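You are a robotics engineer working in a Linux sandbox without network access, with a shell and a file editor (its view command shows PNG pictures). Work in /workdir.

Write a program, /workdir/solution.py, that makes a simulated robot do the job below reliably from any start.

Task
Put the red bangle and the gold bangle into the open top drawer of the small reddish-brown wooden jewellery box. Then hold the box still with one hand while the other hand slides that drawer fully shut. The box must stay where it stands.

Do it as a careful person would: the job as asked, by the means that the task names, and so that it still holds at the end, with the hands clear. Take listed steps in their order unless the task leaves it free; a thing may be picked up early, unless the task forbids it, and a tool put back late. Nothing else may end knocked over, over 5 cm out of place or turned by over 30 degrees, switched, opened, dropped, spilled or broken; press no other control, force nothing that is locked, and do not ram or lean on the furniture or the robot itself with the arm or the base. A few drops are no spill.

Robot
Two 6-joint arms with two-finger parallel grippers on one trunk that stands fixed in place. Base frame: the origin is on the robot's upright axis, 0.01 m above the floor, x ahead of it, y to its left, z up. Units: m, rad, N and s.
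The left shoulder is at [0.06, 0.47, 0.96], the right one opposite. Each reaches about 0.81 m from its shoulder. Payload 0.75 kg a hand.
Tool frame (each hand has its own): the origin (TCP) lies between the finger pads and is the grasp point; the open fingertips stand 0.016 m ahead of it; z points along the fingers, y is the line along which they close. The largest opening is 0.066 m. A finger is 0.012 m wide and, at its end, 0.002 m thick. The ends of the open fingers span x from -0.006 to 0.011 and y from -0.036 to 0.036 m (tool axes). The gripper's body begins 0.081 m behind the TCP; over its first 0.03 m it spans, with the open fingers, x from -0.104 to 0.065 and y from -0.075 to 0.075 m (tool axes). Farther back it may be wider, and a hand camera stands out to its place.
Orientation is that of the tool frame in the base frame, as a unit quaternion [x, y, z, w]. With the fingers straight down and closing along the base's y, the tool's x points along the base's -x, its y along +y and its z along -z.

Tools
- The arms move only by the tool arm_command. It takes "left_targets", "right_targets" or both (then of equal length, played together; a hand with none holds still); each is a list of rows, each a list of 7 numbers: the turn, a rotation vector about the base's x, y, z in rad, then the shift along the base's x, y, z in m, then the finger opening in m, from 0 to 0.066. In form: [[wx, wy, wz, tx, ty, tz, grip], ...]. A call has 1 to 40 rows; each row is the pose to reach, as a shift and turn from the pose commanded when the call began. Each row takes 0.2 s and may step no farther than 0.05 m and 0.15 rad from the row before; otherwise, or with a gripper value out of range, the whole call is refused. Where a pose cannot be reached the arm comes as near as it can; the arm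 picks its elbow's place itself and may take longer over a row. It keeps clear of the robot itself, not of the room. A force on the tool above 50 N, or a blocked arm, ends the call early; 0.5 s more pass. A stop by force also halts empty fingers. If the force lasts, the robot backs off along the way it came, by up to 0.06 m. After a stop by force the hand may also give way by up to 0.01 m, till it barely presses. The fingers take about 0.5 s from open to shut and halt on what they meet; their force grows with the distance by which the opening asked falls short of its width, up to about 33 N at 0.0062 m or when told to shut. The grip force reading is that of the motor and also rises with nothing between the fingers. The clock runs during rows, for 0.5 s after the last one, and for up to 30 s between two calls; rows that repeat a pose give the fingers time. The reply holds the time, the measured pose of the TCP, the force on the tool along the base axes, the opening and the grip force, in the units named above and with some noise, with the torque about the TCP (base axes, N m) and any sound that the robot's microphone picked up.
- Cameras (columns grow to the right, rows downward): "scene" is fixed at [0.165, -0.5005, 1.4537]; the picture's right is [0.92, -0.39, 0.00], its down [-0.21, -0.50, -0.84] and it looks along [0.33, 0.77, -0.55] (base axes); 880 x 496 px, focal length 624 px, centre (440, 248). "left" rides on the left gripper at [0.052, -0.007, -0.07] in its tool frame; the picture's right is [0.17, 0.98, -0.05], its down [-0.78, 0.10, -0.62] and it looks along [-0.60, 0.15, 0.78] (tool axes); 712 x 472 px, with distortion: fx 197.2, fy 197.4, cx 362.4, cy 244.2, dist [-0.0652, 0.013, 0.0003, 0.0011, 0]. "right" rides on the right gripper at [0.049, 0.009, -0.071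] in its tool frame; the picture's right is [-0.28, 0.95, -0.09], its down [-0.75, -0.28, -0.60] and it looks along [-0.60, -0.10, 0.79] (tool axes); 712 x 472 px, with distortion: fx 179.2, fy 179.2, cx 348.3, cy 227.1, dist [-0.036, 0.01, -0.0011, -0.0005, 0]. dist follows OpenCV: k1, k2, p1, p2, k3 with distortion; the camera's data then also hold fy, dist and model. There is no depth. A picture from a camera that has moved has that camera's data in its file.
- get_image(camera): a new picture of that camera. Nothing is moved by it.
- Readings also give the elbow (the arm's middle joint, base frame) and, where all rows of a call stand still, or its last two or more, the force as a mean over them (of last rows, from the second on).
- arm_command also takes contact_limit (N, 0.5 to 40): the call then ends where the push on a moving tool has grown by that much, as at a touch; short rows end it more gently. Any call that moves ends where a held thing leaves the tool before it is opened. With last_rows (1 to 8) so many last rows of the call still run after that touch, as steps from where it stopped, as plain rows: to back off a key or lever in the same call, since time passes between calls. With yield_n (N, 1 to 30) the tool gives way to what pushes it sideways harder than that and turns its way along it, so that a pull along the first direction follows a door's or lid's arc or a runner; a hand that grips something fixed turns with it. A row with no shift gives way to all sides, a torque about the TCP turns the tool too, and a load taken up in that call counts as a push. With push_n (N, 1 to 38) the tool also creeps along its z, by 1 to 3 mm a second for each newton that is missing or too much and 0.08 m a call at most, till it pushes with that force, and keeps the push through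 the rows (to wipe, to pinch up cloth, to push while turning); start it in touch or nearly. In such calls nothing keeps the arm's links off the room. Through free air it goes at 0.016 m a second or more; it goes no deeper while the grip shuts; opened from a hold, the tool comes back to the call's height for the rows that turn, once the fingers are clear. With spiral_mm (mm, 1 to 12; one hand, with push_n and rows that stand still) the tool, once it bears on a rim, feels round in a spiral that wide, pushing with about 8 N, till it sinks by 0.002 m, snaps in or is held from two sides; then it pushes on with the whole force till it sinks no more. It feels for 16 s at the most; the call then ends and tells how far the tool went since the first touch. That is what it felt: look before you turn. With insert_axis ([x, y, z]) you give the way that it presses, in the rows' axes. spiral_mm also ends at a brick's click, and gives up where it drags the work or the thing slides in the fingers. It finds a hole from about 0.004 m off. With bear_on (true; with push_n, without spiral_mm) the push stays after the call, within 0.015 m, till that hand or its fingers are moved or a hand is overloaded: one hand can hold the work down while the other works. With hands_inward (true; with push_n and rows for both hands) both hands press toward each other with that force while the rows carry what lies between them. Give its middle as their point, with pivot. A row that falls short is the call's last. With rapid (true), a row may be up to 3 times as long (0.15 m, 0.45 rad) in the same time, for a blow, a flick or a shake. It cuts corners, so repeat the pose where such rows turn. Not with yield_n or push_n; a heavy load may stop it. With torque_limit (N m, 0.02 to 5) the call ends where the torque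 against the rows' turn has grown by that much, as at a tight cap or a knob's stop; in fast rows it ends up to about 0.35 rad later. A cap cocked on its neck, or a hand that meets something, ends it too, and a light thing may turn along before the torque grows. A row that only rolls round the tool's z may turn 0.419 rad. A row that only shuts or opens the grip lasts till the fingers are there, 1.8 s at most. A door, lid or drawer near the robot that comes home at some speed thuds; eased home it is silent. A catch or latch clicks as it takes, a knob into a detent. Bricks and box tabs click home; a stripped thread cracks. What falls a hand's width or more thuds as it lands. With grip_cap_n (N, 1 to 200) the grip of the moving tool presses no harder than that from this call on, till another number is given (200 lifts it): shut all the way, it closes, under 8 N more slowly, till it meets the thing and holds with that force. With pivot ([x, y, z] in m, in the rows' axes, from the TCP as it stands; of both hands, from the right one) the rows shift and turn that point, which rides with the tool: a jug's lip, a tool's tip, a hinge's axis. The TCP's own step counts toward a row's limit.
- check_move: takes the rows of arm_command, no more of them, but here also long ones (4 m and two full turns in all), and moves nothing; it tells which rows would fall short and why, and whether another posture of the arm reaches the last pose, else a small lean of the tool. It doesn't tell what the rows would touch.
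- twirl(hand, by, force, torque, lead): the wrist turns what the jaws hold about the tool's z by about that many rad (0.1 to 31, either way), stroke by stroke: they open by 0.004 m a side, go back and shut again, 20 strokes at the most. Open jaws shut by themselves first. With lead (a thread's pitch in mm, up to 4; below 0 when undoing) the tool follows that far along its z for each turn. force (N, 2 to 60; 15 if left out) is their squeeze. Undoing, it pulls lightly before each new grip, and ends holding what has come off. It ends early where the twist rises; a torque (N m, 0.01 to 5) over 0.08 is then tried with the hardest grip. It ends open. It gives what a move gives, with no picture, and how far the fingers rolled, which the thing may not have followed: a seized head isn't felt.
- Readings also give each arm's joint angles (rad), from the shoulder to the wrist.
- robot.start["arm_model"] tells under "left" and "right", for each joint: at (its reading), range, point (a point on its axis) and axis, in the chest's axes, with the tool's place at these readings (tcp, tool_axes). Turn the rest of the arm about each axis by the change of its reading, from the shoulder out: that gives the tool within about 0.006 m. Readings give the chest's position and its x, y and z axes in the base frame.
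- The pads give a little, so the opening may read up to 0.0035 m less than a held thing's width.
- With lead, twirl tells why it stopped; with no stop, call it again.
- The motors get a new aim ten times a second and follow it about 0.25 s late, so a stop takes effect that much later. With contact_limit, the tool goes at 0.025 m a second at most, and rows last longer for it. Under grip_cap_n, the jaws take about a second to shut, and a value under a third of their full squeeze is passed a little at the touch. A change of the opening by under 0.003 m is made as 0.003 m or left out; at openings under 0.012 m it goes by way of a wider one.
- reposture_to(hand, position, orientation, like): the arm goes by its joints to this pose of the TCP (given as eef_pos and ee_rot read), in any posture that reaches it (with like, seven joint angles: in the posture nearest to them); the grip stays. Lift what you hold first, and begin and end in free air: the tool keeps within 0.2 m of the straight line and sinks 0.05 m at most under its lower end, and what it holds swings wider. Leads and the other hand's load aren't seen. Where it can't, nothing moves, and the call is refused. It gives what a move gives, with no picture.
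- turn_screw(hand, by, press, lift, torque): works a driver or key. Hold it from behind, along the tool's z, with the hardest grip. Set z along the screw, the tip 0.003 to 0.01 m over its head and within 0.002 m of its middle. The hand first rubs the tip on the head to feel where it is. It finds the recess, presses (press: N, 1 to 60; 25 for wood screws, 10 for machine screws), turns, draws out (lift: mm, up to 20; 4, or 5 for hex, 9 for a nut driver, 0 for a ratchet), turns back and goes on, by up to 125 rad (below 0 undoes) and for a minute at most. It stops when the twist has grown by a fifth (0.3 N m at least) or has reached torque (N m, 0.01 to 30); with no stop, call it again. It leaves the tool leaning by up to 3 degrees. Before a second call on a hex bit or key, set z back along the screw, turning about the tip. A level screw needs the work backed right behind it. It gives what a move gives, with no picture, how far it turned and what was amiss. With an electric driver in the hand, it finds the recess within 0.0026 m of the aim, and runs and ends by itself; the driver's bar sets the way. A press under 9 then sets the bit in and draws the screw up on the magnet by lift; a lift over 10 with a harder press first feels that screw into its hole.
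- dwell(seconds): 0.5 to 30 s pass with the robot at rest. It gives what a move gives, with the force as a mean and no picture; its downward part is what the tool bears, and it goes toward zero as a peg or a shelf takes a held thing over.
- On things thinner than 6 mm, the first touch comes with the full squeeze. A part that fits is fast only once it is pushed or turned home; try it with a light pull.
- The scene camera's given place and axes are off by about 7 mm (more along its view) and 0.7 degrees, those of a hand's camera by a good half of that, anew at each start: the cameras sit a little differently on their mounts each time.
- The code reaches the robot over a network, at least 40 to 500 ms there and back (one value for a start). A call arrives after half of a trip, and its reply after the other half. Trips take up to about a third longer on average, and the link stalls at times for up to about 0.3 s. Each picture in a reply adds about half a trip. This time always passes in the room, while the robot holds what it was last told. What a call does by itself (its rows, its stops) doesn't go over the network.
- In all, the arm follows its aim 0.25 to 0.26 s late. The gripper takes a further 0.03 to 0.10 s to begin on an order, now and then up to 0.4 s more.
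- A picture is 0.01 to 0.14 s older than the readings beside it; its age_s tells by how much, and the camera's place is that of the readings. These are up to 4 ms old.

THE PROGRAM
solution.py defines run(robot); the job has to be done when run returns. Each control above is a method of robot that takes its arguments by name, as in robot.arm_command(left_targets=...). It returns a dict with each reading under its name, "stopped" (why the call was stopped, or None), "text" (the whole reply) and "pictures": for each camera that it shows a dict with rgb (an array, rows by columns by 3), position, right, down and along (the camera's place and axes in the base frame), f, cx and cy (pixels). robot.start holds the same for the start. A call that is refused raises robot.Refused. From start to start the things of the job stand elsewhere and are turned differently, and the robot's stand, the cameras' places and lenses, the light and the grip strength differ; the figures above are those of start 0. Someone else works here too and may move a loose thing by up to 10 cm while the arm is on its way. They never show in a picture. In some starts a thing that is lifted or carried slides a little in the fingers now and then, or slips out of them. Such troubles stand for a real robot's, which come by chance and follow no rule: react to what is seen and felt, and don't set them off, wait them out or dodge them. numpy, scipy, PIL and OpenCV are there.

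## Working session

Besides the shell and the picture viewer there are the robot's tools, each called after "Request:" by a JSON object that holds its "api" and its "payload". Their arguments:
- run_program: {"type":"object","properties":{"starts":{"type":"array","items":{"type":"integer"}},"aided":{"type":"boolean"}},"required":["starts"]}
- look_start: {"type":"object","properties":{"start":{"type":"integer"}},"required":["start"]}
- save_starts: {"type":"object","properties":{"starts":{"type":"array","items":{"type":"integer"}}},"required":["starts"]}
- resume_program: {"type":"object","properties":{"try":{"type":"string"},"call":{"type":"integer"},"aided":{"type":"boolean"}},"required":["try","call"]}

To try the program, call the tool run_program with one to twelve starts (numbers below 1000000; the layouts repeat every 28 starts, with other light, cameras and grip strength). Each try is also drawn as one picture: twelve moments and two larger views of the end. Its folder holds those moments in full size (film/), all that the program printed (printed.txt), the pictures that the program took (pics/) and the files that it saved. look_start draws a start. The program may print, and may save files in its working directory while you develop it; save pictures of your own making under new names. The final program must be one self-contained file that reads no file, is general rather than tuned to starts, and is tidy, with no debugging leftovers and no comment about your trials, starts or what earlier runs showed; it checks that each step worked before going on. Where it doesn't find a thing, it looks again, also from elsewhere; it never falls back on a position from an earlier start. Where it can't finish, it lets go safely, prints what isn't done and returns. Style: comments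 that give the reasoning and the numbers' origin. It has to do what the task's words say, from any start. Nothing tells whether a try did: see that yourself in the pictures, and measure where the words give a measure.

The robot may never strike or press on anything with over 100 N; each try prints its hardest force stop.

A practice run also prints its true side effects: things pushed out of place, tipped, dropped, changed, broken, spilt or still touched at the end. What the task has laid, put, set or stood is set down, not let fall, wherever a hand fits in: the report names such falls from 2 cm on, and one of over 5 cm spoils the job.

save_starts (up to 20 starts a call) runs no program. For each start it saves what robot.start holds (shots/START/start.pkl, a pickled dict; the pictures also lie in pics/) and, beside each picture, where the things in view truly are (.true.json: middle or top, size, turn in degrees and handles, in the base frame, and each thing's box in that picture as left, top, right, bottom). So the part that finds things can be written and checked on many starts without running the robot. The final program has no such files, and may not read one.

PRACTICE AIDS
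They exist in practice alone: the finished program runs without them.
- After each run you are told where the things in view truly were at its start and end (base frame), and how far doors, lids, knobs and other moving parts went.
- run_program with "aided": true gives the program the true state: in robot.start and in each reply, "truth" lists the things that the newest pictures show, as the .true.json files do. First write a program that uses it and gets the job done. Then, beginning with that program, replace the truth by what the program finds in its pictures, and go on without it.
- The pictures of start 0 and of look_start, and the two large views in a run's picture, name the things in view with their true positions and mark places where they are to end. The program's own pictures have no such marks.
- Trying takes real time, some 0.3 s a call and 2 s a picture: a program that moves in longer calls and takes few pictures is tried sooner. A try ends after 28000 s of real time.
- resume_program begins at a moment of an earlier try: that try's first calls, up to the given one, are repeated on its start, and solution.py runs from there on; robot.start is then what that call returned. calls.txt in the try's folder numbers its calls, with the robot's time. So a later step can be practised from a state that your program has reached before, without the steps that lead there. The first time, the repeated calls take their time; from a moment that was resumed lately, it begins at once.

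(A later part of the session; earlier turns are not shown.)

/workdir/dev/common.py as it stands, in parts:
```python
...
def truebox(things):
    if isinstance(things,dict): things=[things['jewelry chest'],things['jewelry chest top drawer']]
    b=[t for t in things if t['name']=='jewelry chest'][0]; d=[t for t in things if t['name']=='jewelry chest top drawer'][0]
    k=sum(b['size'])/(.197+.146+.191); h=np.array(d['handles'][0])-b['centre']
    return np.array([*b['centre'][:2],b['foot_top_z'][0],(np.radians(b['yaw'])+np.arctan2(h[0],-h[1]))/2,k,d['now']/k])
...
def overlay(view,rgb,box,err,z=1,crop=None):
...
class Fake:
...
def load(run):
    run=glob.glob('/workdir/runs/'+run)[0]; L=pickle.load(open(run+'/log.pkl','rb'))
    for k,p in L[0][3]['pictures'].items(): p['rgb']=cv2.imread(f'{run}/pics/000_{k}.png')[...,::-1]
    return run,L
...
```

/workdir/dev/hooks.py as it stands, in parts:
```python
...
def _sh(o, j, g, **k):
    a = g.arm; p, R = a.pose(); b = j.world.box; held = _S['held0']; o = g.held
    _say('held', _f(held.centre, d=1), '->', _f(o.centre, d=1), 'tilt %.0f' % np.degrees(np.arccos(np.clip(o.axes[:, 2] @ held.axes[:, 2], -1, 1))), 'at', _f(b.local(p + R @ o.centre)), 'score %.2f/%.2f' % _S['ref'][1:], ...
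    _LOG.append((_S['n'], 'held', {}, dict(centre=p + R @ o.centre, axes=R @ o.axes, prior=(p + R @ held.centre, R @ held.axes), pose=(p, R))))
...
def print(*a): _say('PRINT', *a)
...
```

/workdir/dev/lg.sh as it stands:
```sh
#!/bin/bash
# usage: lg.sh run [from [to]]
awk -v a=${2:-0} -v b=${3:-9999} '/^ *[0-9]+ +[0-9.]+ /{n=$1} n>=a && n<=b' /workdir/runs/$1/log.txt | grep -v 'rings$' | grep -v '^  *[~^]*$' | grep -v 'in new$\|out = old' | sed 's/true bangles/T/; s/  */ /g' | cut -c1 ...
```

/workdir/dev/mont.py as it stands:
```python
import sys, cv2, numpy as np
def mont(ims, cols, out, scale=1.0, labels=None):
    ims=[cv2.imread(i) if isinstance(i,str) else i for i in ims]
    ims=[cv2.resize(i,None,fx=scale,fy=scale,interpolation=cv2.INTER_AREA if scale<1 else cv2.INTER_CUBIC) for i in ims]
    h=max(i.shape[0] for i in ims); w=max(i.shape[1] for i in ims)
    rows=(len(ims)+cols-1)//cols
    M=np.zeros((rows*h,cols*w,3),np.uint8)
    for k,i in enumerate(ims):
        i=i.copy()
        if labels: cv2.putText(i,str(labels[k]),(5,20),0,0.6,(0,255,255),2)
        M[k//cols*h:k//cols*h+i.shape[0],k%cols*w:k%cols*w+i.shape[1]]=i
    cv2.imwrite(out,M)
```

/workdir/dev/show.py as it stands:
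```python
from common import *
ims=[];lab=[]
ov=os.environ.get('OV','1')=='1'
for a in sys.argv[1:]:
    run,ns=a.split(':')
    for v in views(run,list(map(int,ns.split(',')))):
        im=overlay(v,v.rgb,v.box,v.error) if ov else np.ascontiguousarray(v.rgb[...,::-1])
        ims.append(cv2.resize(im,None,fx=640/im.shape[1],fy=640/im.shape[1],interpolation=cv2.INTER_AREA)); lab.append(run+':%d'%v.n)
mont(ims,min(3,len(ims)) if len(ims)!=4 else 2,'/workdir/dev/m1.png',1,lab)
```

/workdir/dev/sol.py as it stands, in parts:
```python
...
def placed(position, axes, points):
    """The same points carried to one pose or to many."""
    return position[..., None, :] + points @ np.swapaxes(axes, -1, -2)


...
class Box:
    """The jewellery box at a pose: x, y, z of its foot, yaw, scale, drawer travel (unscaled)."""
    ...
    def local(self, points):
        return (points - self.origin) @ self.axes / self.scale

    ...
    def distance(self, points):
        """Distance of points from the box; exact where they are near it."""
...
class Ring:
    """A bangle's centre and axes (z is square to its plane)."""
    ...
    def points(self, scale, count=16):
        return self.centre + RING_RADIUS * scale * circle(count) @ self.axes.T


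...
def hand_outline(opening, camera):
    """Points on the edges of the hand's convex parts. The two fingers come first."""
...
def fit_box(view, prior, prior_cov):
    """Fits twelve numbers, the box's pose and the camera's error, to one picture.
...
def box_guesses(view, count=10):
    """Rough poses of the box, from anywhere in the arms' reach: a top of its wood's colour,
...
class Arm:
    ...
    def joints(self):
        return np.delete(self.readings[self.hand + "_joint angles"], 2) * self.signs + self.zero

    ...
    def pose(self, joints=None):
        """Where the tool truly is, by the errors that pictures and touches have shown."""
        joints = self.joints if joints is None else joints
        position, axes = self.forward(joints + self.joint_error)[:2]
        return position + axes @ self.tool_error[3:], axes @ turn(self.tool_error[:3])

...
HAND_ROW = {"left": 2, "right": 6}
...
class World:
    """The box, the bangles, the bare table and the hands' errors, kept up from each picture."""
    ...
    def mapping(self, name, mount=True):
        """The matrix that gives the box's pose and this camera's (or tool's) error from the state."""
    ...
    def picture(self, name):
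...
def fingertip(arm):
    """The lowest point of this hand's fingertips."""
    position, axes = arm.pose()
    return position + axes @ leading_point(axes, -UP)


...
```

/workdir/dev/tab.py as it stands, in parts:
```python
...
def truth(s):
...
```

```bash
cd /workdir && for s in 1 19 0 21 3 2; do echo "--- $s"; dev/lg.sh 008_start$s | grep 'PRINT\|!!\|==\|real\| NO ' | cut -c1-170; done
```

```text
--- 1
 0 0.0 == find_box
 18 36.3 view left NO 0.52 15 boxerr [2.1 -3.2 0.3 0.4 -1.1 -2.0] cam [-0.1 -0.2 1.2 0.4 2.2 0.3] T [-160 -80 3]t0 [196 -208 3]t0
 20 37.9 view left NO 0.00 0 boxerr [2.1 -3.2 0.3 0.4 -1.1 -2.0] cam [-0.1 -0.2 1.2 0.4 2.3 0.3] T [-160 -80 3]t0 [196 -208 3]t0
 21 39.2 == pinch red
 32 47.8 view left NO 0.00 0 boxerr [2.1 -3.1 0.2 0.4 -1.1 -2.0] cam [-0.2 -0.2 1.2 0.6 2.5 0.2] T [-153 -83 4]t1 [196 -208 4]t0
 33 50.6 == put_in red
 35 55.1 view left NO 0.37 49 boxerr [2.1 -3.1 0.2 0.4 -1.1 -2.0] cam [-0.2 -0.1 1.0 0.8 2.4 0.0] T [-40 -117 213]t15 [196 -208 4]t0
 37 56.1 view left NO 0.40 53 boxerr [2.1 -3.1 0.2 0.4 -1.1 -2.0] cam [-0.2 -0.1 1.0 0.8 2.5 0.0] T [-41 -119 209]t17 [196 -208 4]t0
 39 57.2 view left NO 0.38 53 boxerr [2.1 -3.1 0.2 0.4 -1.1 -2.0] cam [-0.2 -0.1 1.0 0.8 2.5 0.0] T [-41 -120 209]t17 [196 -208 4]t0
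 50 71.9 view left NO 0.42 59 boxerr [3.1 -3.1 0.2 0.4 -1.1 2.9] cam [-0.2 -0.1 1.0 0.8 2.5 0.0] T [-39 -78 152]t0 [196 -208 4]t0
 55 86.7 view right NO 0.41 12 boxerr [3.1 -3.1 0.2 0.4 -1.1 2.9] cam [-0.0 0.6 -7.6 2.5 2.7 3.1] T [-39 -78 152]t0 [196 -208 4]t0
 55 86.7 PRINT Trouble: no hand can take the gold bangle to the drawer
 55 86.7 == clear_hands
 61 103.8 view right NO 0.00 0 boxerr [3.0 -2.5 0.3 -0.1 -1.2 -0.1] cam [0.0 0.6 -7.6 2.1 2.7 3.1] T [-38 -79 152]t0 [198 -207 3]t0
 63 105.5 view right NO 0.00 0 boxerr [3.0 -2.5 0.3 -0.1 -1.2 -0.1] cam [0.1 0.5 -7.7 2.0 2.4 3.1] T [-38 -79 152]t0 [198 -207 3]t0
 64 107.0 == pinch gold
 77 118.0 view right NO 0.00 0 boxerr [3.6 -2.6 -1.0 -0.1 -0.9 -0.2] cam [0.1 0.8 -7.7 6.3 2.4 1.4] T [-39 -79 153]t0 [194 -211 6]t1
 78 120.8 == put_in gold
 91 152.5 PRINT Trouble: the bangle did not come to rest where it should
 91 152.5 == clear_hands
 91 152.5 == put_back
107 196.4 PRINT Trouble: no hand can take the gold bangle to the drawer
107 196.4 == clear_hands
108 196.4 PRINT Trouble: no hand can take the gold bangle to the drawer
108 196.4 == clear_hands
109 196.4 PRINT Trouble: no hand can take the gold bangle to the drawer
109 196.4 == clear_hands
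110 196.4 PRINT Trouble: no hand can take the gold bangle to the drawer
110 196.4 == clear_hands
111 196.4 PRINT Trouble: no hand can take the gold bangle to the drawer
111 196.4 == clear_hands
112 196.4 PRINT Trouble: no hand can take the gold bangle to the drawer
112 196.4 == clear_hands
112 196.4 PRINT Not done: the gold bangle is not in the drawer; the drawer is not shut
112 196.4 real 419 cpu 31
--- 19
 0 0.0 == find_box
 21 42.6 == pinch red
 34 56.5 == put_in red
 51 83.9 view right NO 0.44 36 boxerr [-0.1 -3.5 0.8 0.1 -1.3 1.1] cam [-0.7 -0.1 -3.4 -2.1 2.1 4.7] T [-40 -81 153]t0 [187 -67 3]t0
 53 85.8 view right NO 0.00 0 boxerr [-0.1 -3.5 0.8 0.1 -1.3 1.1] cam [-0.7 -0.1 -3.4 -2.2 2.0 4.6] T [-40 -81 153]t0 [187 -67 3]t0
 54 87.5 == pinch gold
 65 98.3 view right NO 0.00 0 boxerr [-0.1 -3.5 0.3 0.1 -1.3 1.1] cam [-0.6 -0.1 -3.5 -2.8 1.9 3.8] T [-40 -81 153]t0 [185 -64 4]t1
 66 101.0 == put_in gold
 78 119.5 == shut_drawer
 78 119.5 PRINT Trouble: the two hands cannot reach the box together
 78 119.5 == clear_hands
 80 123.7 == shut_drawer
 80 123.7 PRINT Trouble: the two hands cannot reach the box together
 80 123.7 == clear_hands
 81 123.7 == shut_drawer
 81 123.7 PRINT Trouble: the two hands cannot reach the box together
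 81 123.7 == clear_hands
 82 123.7 == shut_drawer
 82 123.7 PRINT Trouble: the two hands cannot reach the box together
 82 123.7 == clear_hands
 83 123.7 == shut_drawer
 83 123.7 PRINT Trouble: the two hands cannot reach the box together
 83 123.7 == clear_hands
 84 123.7 == shut_drawer
 84 123.7 PRINT Trouble: the two hands cannot reach the box together
 84 123.7 == clear_hands
 85 123.7 == shut_drawer
 85 123.7 PRINT Trouble: the two hands cannot reach the box together
 85 123.7 == clear_hands
 86 123.7 == shut_drawer
 86 123.7 PRINT Trouble: the two hands cannot reach the box together
 86 123.7 == clear_hands
 86 123.7 PRINT Not done: the drawer is not shut
 86 123.7 real 255 cpu 19
--- 0
 0 0.0 == find_box
 22 54.5 == pinch red
 31 64.3 !! arm_command stopped in row 1 (left hand): the force on the tool passed its limit at 64 N (the readings are from after the stop); the commanded pose is now the
 31 64.3 PRINT Trouble: the left arm stopped: stopped in row 1 (left hand): the force on the tool passed its limit at 64 N (the readings are from after the stop); the com
 31 64.3 == clear_hands
 44 93.1 == pinch red
 53 103.0 !! arm_command stopped in row 1 (left hand): the force on the tool passed its limit at 65 N (the readings are from after the stop); the commanded pose is now th
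 53 103.0 PRINT Trouble: the left arm stopped: stopped in row 1 (left hand): the force on the tool passed its limit at 65 N (the readings are from after the stop); the co
 53 103.0 == clear_hands
 65 128.9 == pinch red
 75 139.0 view left NO 0.00 0 boxerr [1.7 -3.6 1.1 -0.7 -1.3 0.2] cam [0.6 0.1 -3.2 -3.7 3.2 -1.0] T [-155 39 3]t0 [127 -159 2]t0
 76 141.8 == put_in red
 97 190.5 == pinch gold
107 200.4 view right NO 0.73 12 boxerr [1.1 -3.7 1.8 -0.5 -1.4 0.5] cam [-0.5 0.7 -0.4 3.5 3.1 -1.8] T [38 -81 150]t0 [124 -149 2]t0 [-41 -15 22]t0
108 203.5 == put_in gold
120 223.0 == shut_drawer
162 302.3 == clear_hands
164 310.3 PRINT Done.
164 310.3 real 596 cpu 22
--- 21
 0 0.0 == find_box
 17 25.9 PRINT Trouble: the jewellery box is nowhere in sight
 17 25.9 == find_box
 32 55.5 PRINT Trouble: the jewellery box is nowhere in sight
 32 55.5 == find_box
 58 111.8 view right NO 0.00 0 boxerr [-3.6 -8.3 1.0 -0.6 -0.5 -2.1] cam [-1.2 1.2 0.0 0.1 -1.5 4.5] T [-189 -14 3]t0 [127 -144 3]t0
 61 115.5 == pinch red
 73 125.3 view right NO 0.64 13 boxerr [-3.7 -8.7 0.5 -0.7 -0.4 -2.1] cam [-1.1 0.9 0.1 0.2 -1.2 4.1] T [-187 -15 3]t0 [126 -143 3]t0
 74 129.2 == put_in red
 91 160.8 view right NO 0.00 0 boxerr [-0.8 -4.9 2.0 -0.3 -0.4 -0.8] cam [0.1 0.7 -0.1 -2.7 -3.2 5.2] T [-38 -83 149]t0 [128 -147 2]t0
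 93 162.4 view right NO 0.00 0 boxerr [-0.8 -4.9 2.0 -0.3 -0.4 -0.8] cam [0.1 0.7 -0.0 -2.7 -3.2 5.1] T [-38 -83 149]t0 [128 -147 2]t0
 94 163.7 == pinch gold
108 175.6 view right NO 0.00 0 boxerr [-0.9 -4.9 -0.7 -0.3 -0.1 -0.8] cam [0.3 0.9 0.2 -0.9 -3.5 2.5] T [-38 -83 151]t0 [122 -153 4]t0
109 178.2 == put_in gold
122 196.5 == shut_drawer
166 274.3 == clear_hands
167 277.6 PRINT Done.
167 277.6 real 568 cpu 42
--- 3
 0 0.0 == find_box
 16 37.4 view right NO 0.49 13 boxerr [-0.1 0.5 2.6 -0.4 -0.7 -1.6] cam [-1.0 0.7 -1.9 3.2 -2.1 -1.8] T [-221 -101 1]t0 [53 -136 1]t0
 18 39.1 view right NO 0.00 0 boxerr [-0.1 0.5 2.6 -0.4 -0.7 -1.6] cam [-1.1 0.7 -1.9 3.3 -2.0 -1.8] T [-221 -101 1]t0 [53 -136 1]t0
 19 40.5 == pinch red
 33 52.1 view right NO 0.00 0 boxerr [-0.1 0.7 0.8 -0.4 -0.4 -1.6] cam [-1.1 1.5 -2.0 8.7 -0.4 -4.7] T [-212 -94 3]t0 [53 -135 3]t0
 34 55.0 == put_in red
 49 85.2 view right NO 0.00 0 boxerr [3.5 3.0 1.1 -0.5 -0.2 0.7] cam [-0.9 -0.6 -1.7 -2.0 -2.0 -2.3] T [38 -83 150]t0 [52 -139 3]t0 [-39 -21 22]t0
 53 101.2 view right NO 0.00 0 boxerr [3.5 3.0 1.1 -0.5 -0.2 0.7] cam [-1.8 1.3 -2.1 4.8 1.3 -2.5] T [38 -83 150]t0 [52 -139 3]t0
 55 103.7 view right NO 0.00 0 boxerr [3.5 3.0 1.1 -0.5 -0.2 0.7] cam [-1.6 1.4 -2.0 5.2 0.6 -2.6] T [38 -83 150]t0 [52 -139 3]t0
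 56 105.2 == pinch gold
 68 115.0 view right NO 0.00 0 boxerr [3.5 3.0 1.0 -0.5 -0.1 0.7] cam [-1.7 1.4 -2.0 5.5 1.0 -2.7] T [38 -83 150]t0 [55 -135 3]t0 [-39 -21 22]t0
 69 118.7 == put_in gold
 85 152.7 == shut_drawer
130 225.2 == clear_hands
131 230.7 PRINT Done.
131 230.7 real 499 cpu 25
--- 2
 0 0.0 == find_box
 18 44.7 view left NO 0.52 14 boxerr [0.7 1.1 -3.2 0.3 -0.8 0.6] cam [2.0 0.0 -2.6 -1.3 3.5 4.6] T [-112 -102 6]t0 [157 -156 6]t0
 20 46.9 view left NO 0.59 19 boxerr [0.7 1.1 -3.2 0.3 -0.8 0.6] cam [1.9 0.0 -2.6 -1.4 3.8 4.8] T [-112 -102 6]t0 [157 -156 6]t0 [-39 -18 26]t0
 23 50.2 == pinch red
 35 59.7 view left NO 0.55 12 boxerr [-0.3 1.4 -3.7 1.3 -0.7 0.7] cam [1.9 0.2 -2.6 0.1 3.7 4.0] T [-100 -104 7]t0 [157 -156 7]t0 [-37 -17 26]t0
 36 63.4 == put_in red
 52 94.7 view right NO 0.00 0 boxerr [-2.1 1.5 -4.2 1.5 -0.5 -1.4] cam [-0.3 0.1 -2.9 5.4 0.5 -6.0] T [-37 -81 155]t0 [158 -156 7]t0 [-36 -16 27]t0
 54 97.0 view right NO 0.60 16 boxerr [-2.1 1.5 -4.2 1.5 -0.5 -1.4] cam [-0.2 0.2 -2.9 5.7 0.6 -6.0] T [-37 -81 155]t0 [158 -156 7]t0 [-36 -16 27]t0
 55 98.3 == pinch gold
 66 107.4 view right NO 0.63 16 boxerr [-2.4 2.1 -2.4 1.5 -0.8 -1.4] cam [0.2 -0.7 -2.8 -2.7 -1.1 -3.3] T [-37 -82 154]t0 [175 -143 6]t0 [-35 -16 25]t0
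 67 111.4 == put_in gold
 80 128.9 == shut_drawer
124 196.4 == clear_hands
125 201.8 PRINT Done.
125 201.8 real 415 cpu 14
```

```bash
cd /workdir && W=330 dev/lg.sh 008_start0 16 33 | grep -v rings; W=200 dev/lg.sh 008_start0 66 76; echo; W=250 dev/lg.sh 008_start1 58 107 | grep -v rings
```

```text
 16 42.1 travel right [0 1 1] q [0.00 -0.21 1.43 0.00 1.91 0.00] bias [-1 3 -2 -3 1 2] open 0.0661
 18 50.2 travel left [1 2 0] q [-0.66 0.58 1.90 1.27 0.37 1.39] bias [-3 1 -1 12 3 -17] open 0.036
 19 50.2 view left ok 0.74 28 boxerr [0.8 -4.6 0.1 -0.3 -1.3 -1.5] cam [0.9 0.2 -2.9 -0.9 3.4 -1.6] T [-152 33 3]t0 [126 -159 3]t0
 20 52.5 glide left [2 -2 0] F [0 -1 4]
 21 52.5 view left ok 0.80 26 boxerr [0.9 -4.7 0.2 -0.3 -1.3 -1.5] cam [0.8 0.1 -3.1 -1.0 3.5 -1.4] T [-152 33 3]t0 [126 -159 3]t0
 22 54.5 glide left [0 1 -0] F [-1 2 6]
 22 54.5 == pinch red
 27 59.7 feel left exp 11.5 went 10.8 4.3/0.0/6 6.9/0.0/6 10.3/0.0/8 10.4/2.1/13 10.8/4.0/21 
 28 61.0 grip left 0.017 0.0188 6.4
 30 63.3 feel left exp 0.0 went -0.2 -0.6/2.8/16 -0.2/4.7/21 
 31 64.3 !! arm_command stopped in row 1 (left hand): the force on the tool passed its limit at 64 N (the readings are from after the stop); the commanded pose is now the measured one {}
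 31 64.3 PRINT Trouble: the left arm stopped: stopped in row 1 (left hand): the force on the tool passed its limit at 64 N (the readings are from after the stop); the commanded pose is now the measured one
 31 64.3 == clear_hands
 32 65.6 grip left 0.036 0.0354 0.1
 33 68.2 back left [1 -3 5] open 0.036
 70 134.2 feel left exp 12.5 went 9.7 2.4/0.0/6 5.9/0.0/6 8.8/0.0/7 9.4/1.7/11 9.7/3.6/20 
 71 135.4 grip left 0.017 0.0197 9.9
 73 137.7 feel left exp 2.0 went -1.0 -0.5/2.8/16 -1.0/5.5/22 
 74 139.0 grip left 0 0.0064 33.3
 74 139.0 touched gap 2.9
 75 139.0 view left NO 0.00 0 boxerr [1.7 -3.6 1.1 -0.7 -1.3 0.2] cam [0.6 0.1 -3.2 -3.7 3.2 -1.0] T [-155 39 3]t0 [127 -159 2]t0
 75 139.0 held [6.3 29.3 12.7] -> [4.1 29.1 15.2] tilt 1 at [-153 41 3] score 0.84/0.87 open 0.0064
 76 141.8 back left [-1 1 -1] open 0.0064
 76 141.8 == put_in red

 58 95.5 view scene ok 0.67 202 boxerr [3.0 -2.5 0.3 -0.1 -1.2 -0.1] cam [0.1 -0.5 -0.0 -0.5 2.1 -11.5] T [-38 -79 152]t0 [198 -207 3]t0
 58 95.5 plan gold right cost 5.7 up [0.69 0.00 -0.72] out [0 0 50] -0.039
 60 103.8 travel right [-0 -2 2] q [0.58 1.18 0.47 -0.67 1.08 -1.89] bias [-1 5 -3 -0 1 -2] open 0.036
 61 103.8 view right NO 0.00 0 boxerr [3.0 -2.5 0.3 -0.1 -1.2 -0.1] cam [0.0 0.6 -7.6 2.1 2.7 3.1] T [-38 -79 152]t0 [198 -207 3]t0
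 62 105.5 glide right [1 0 -0] F [28 19 -4]
 63 105.5 view right NO 0.00 0 boxerr [3.0 -2.5 0.3 -0.1 -1.2 -0.1] cam [0.1 0.5 -7.7 2.0 2.4 3.1] T [-38 -79 152]t0 [198 -207 3]t0
 64 107.0 glide right [1 -2 2] F [13 10 1]
 64 107.0 == pinch gold
 72 114.2 feel right exp 11.7 went 18.6 6.3/0.0/4 8.6/0.0/4 10.5/0.3/5 13.1/0.0/5 17.0/0.0/5 19.4/0.0/7 19.2/2.4/10 18.6/5.3/12 
 73 115.2 grip right 0.017 0.0174 2.3
 75 117.0 feel right exp 0.0 went -0.5 -0.1/2.4/8 -0.5/5.0/8 
 76 118.0 grip right 0 0.0066 32.7
 76 118.0 touched gap -7.2
 77 118.0 view right NO 0.00 0 boxerr [3.6 -2.6 -1.0 -0.1 -0.9 -0.2] cam [0.1 0.8 -7.7 6.3 2.4 1.4] T [-39 -79 153]t0 [194 -211 6]t1
 77 118.0 held [0.9 -32.4 13.0] -> [-3.8 -32.5 11.3] tilt 1 at [207 -220 1] score 0.74/-0.35 open 0.0066
 78 120.8 back right [-3 1 -4] open 0.0069
 78 120.8 == put_in gold
 81 140.1 travel right [-2 2 -1] q [0.74 0.86 0.65 0.40 0.61 2.78] bias [-4 1 -1 6 -2 -13] open 0.0066
 82 140.1 view right ok 0.64 110 boxerr [6.0 -4.3 0.1 -0.1 -0.6 3.2] cam [-0.7 -0.2 -8.1 -4.6 -1.4 3.7] T [-41 -75 151]t0 [-55 -111 209]t13
 82 140.1 held [-3.8 -32.5 11.3] -> [-1.7 -33.0 13.3] tilt 5 at [-49 -110 207] score 0.79/-0.80 open 0.0066
 84 142.8 glide right [2 -2 2][-1 1 -1] F [24 20 5]
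 85 145.2 glide right [0 0 -0] F [4 3 6]
 88 149.2 glide right [-1 -3 9][-0 -2 9][0 1 9] F [-4 -5 12]
 91 152.5 feel right exp 20.0 went -0.4 -0.9/3.2/9 -0.8/5.3/9 -0.4/7.2/8 
 91 152.5 PRINT Trouble: the bangle did not come to rest where it should
 91 152.5 == clear_hands
 91 152.5 == put_back
 92 156.7 back right [1 2 -15] open 0.0063
 95 177.2 travel right [-2 -1 -8] q [0.55 1.15 0.57 -0.64 1.03 -1.90] bias [-1 -0 7 0 -7 -2] open 0.0063
 96 178.6 glide right [-0 2 -1] F [5 2 4]
 97 179.8 glide right [-0 0 -2] F [4 2 4]
102 183.8 feel right exp 10.1 went 10.5 2.3/0.0/5 5.0/0.0/5 10.0/0.0/4 11.0/1.2/5 10.5/3.9/6 
103 184.8 grip right 0.017 0.0174 0.0
104 187.2 back right [-1 0 1] open 0.0171
106 196.4 travel right [-1 -0 2] q [0.00 -0.21 1.43 -0.00 1.91 0.00] bias [-2 3 7 -4 -4 1] open 0.0171
107 196.4 view scene ok 0.61 200 boxerr [3.2 -9.8 -0.2 -0.9 -0.7 -6.2] cam [0.0 -0.4 0.1 0.5 1.5 -16.9] T [-40 -86 152]t0 [192 -231 4]t0
107 196.4 PRINT Trouble: no hand can take the gold bangle to the drawer
107 196.4 == clear_hands
```

```bash
cd /workdir && ls runs/008_start1/film/; OMP_NUM_THREADS=1 python dev/show.py 008_start1:35,50,82,107; grep -n '^8[0-9]\|^9[0-5]' runs/008_start1/calls.txt | cut -c1-60 | head -0
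```

```text
00_0s.png
01_14s.png
02_36s.png
03_55s.png
04_72s.png
05_96s.png
06_110s.png
07_140s.png
08_169s.png
09_197s.png
10_199s.png
11_201s.png
```

View /workdir/dev/m1.png

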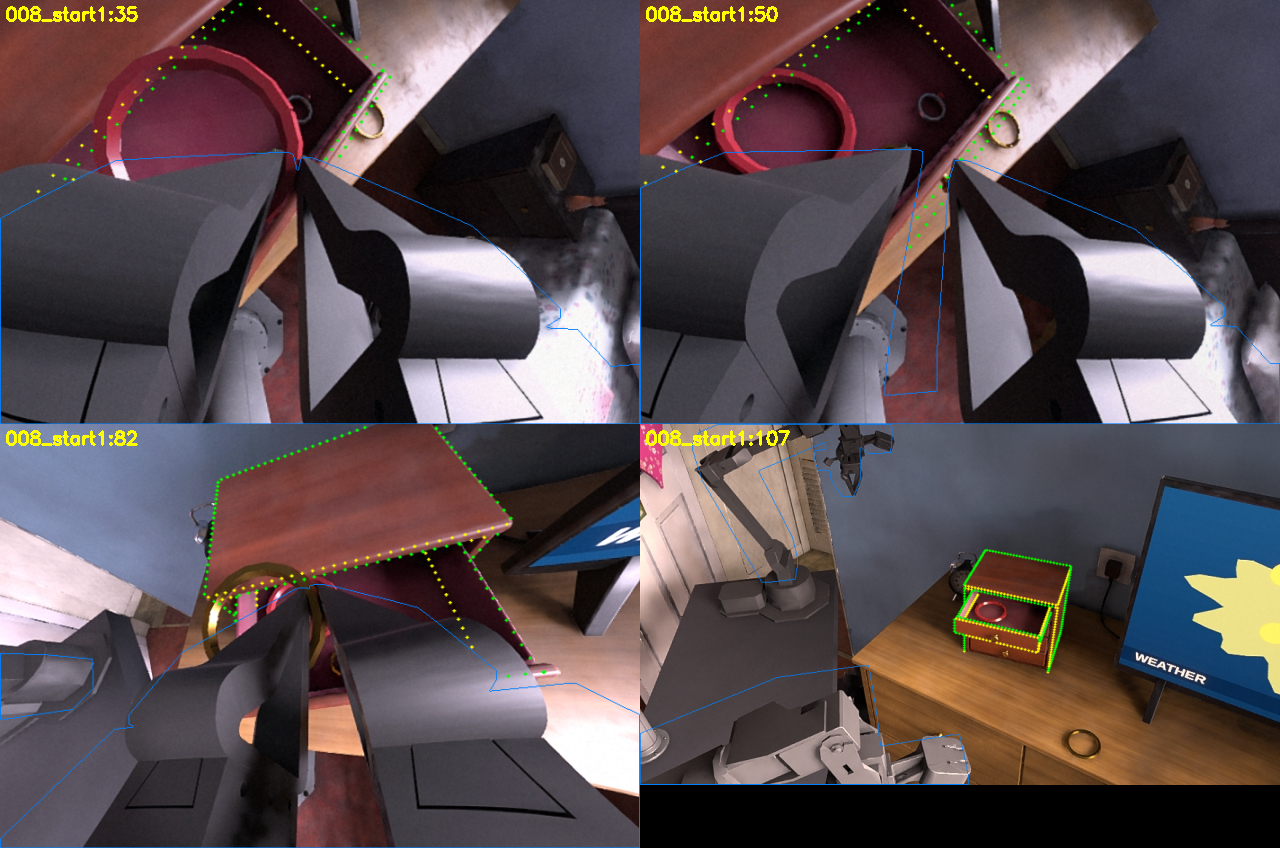

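```bash
cd /workdir && cat >> dev/common.py <<'E'
def replay(run):
    """yields (n,kind,args,rec,world) with the world's state as logged"""
    run,L=load(run); w=World(Fake(L[0][3]))
    for n,kind,k,r in L[1:]:
        if 'time' in r: w.arms['left'].readings.update(r)
        if kind=='view':
            w.state=r['state'].copy(); w.box=Box(w.state[0])
            for h,row in HAND_ROW.items(): w.arms[h].joint_error=w.state[row].copy(); w.arms[h].tool_error=w.state[row+1]+w.state[row+3]
        yield n,kind,k,r,w
E
cat > /tmp/x.py <<'E'
import sys; sys.path.insert(0,'/workdir/dev')
from common import *
for n,kind,k,r,w in replay('008_start1'):
    a=w.arms['right']
    if kind=='held': p,R=r['pose']; held=Ring((r['centre']-p)@R,R.T@r['axes'])
    if kind=='follow' and 83<=n<=92:
        p,R=a.pose(); b=w.box; ring=placed(p,R,held.points(b.scale,64))
        print(n,'ring',(b.local(p+R@held.centre)*1e3).round(),'top %.0f'%(b.local(ring)[:,2].max()*1e3+3.8),'tip',(b.local(fingertip(a))*1e3).round(),'tilt %.0f'%np.degrees(np.arccos(-R[2,2])),[round(b.distance(placed(p,R,o)).min()*1e3) for o in hand_outline(a.opening,a.eye)],round(b.distance(ring).min()*1e3-4),a.joints.round(2))
E
OMP_NUM_THREADS=1 python /tmp/x.py; python - <<'E'
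import cv2
a=cv2.imread('/workdir/runs/008_start1/film/07_140s.png'); print(a.shape)
E
```

```text
83 ring [ -36. -115.  213.] top 223 tip [  -6. -113.  213.] tilt 61 [41, 42, 49, 51, 54, 68, 68, 102] 29 [0.71 0.86 0.63 0.42 0.64 2.75]
84 ring [ -40. -114.  209.] top 219 tip [ -10. -112.  209.] tilt 61 [37, 38, 44, 46, 50, 64, 65, 98] 25 [0.72 0.86 0.65 0.43 0.62 2.74]
85 ring [ -39. -108.  177.] top 187 tip [  -9. -106.  177.] tilt 61 [3, 4, 20, 21, 43, 45, 58, 62] 2 [0.72 0.89 0.71 0.48 0.53 2.68]
86 ring [-38. -75. 174.] top 184 tip [ -8. -74. 174.] tilt 62 [0, 0, 17, 18, 15, 28, 23, 58] 0 [0.74 1.1  0.33 0.36 0.67 2.83]
87 ring [-38. -74. 174.] top 184 tip [ -8. -73. 174.] tilt 62 [-1, -1, 16, 18, 14, 27, 22, 58] 1 [0.74 1.11 0.32 0.36 0.68 2.83]
88 ring [-39. -73. 174.] top 184 tip [ -9. -71. 174.] tilt 62 [-2, -2, 17, 19, 14, 26, 20, 58] 0 [0.74 1.13 0.27 0.36 0.7  2.84]
89 ring [-39. -73. 175.] top 186 tip [ -9. -71. 175.] tilt 62 [-3, -3, 17, 19, 14, 26, 20, 58] -1 [0.74 1.12 0.3  0.37 0.68 2.83]
90 ring [-39. -72. 175.] top 186 tip [ -8. -71. 175.] tilt 62 [-3, -3, 17, 19, 14, 26, 20, 58] -1 [0.74 1.12 0.3  0.37 0.67 2.83]
91 ring [-38. -73. 175.] top 185 tip [ -8. -71. 175.] tilt 63 [-3, -3, 17, 18, 13, 25, 20, 57] -1 [0.74 1.11 0.32 0.37 0.66 2.83]
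92 ring [ -49. -108.  193.] top 202 tip [ -19. -106.  193.] tilt 60 [20, 22, 35, 37, 47, 49, 58, 81] 6 [0.74 0.88 0.66 0.38 0.6  2.79]
(400, 640, 3)
```

View /workdir/runs/008_start1/film/07_140s.png

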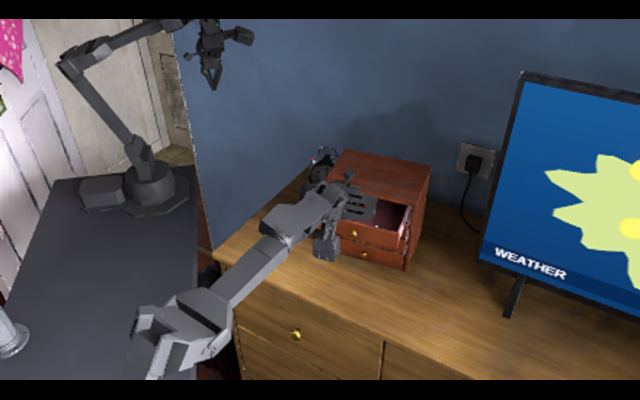

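```bash
cd /workdir && cat >> dev/common.py <<'E'
def rawviews(run):
    """every picture of a run as a View with masks, with the world at that time"""
    d=glob.glob('/workdir/runs/'+run)[0]; files=sorted(glob.glob(f'{d}/pics/*.png'),key=lambda x:int(os.path.basename(x).split('_')[0])); i=2
    for n,kind,k,r,w in replay(run):
        if kind=='get_image':
            i+=1; name=k['camera']; p=dict(r['pictures'][name]); p['rgb']=cv2.imread(files[i])[...,::-1]
            w.robot.get_image=lambda camera:{'pictures':{camera:p}}
            v=w.picture(name); v.rgb=p['rgb']; v.n=n; yield v,w
E
cat > /tmp/x.py <<'E'
import sys; sys.path.insert(0,'/workdir/dev')
from common import *
ims=[];lab=[]; tb=truebox(truth(21))
for v,w in rawviews('008_start21'):
    if v.n>17: break
    M=w.mapping(v.name); cov=M@w.cov@M.T; cov[2,2]+=(.774*.04)**2; cov[2,4]=cov[4,2]=.774*.04**2
    fits=[fit_box(v,np.r_[g,np.zeros(6)],cov) for g in box_guesses(v)]; f=max(fits,key=lambda f:f[2]*f[3]**.5); t=fit_box(v,np.r_[tb,np.zeros(6)],cov)
    print(v.n,v.name,(f[0][:6]-tb).round(3),'%.2f'%f[2],f[3],'true %.2f'%t[2],t[3])
    ims.append(cv2.resize(overlay(v,v.rgb,Box(f[0]),f[0][6:],*((2,500) if v.name=='scene' else ())),(560,400),interpolation=cv2.INTER_AREA)); lab.append(str(v.n))
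mont(ims[:6],3,'dev/m1.png',1,lab)
E
OMP_NUM_THREADS=1 python /tmp/x.py
```

```text
5 scene [-0.221  0.508 -0.129 -0.054 -0.168  0.005] 0.36 210 true 0.74 87
7 left [ 0.212 -0.153 -0.062  2.285 -0.081  0.001] 0.44 152 true 0.73 67
9 right [ 0.128 -0.052 -0.196  1.626 -0.254 -0.001] 0.40 215 true 0.65 125
11 left [-0.129  0.839 -0.161 -1.111 -0.207  0.001] 0.33 152 true 0.56 25
13 right [ 0.027  0.048 -0.159  1.518 -0.205 -0.001] 0.43 224 true 0.56 175
15 left [ 0.013 -0.03  -0.026 -0.055 -0.037  0.004] 0.41 209 true 0.52 176
17 right [ 0.179  0.066 -0.158  3.074 -0.207 -0.003] 0.36 193 true 0.55 66
```

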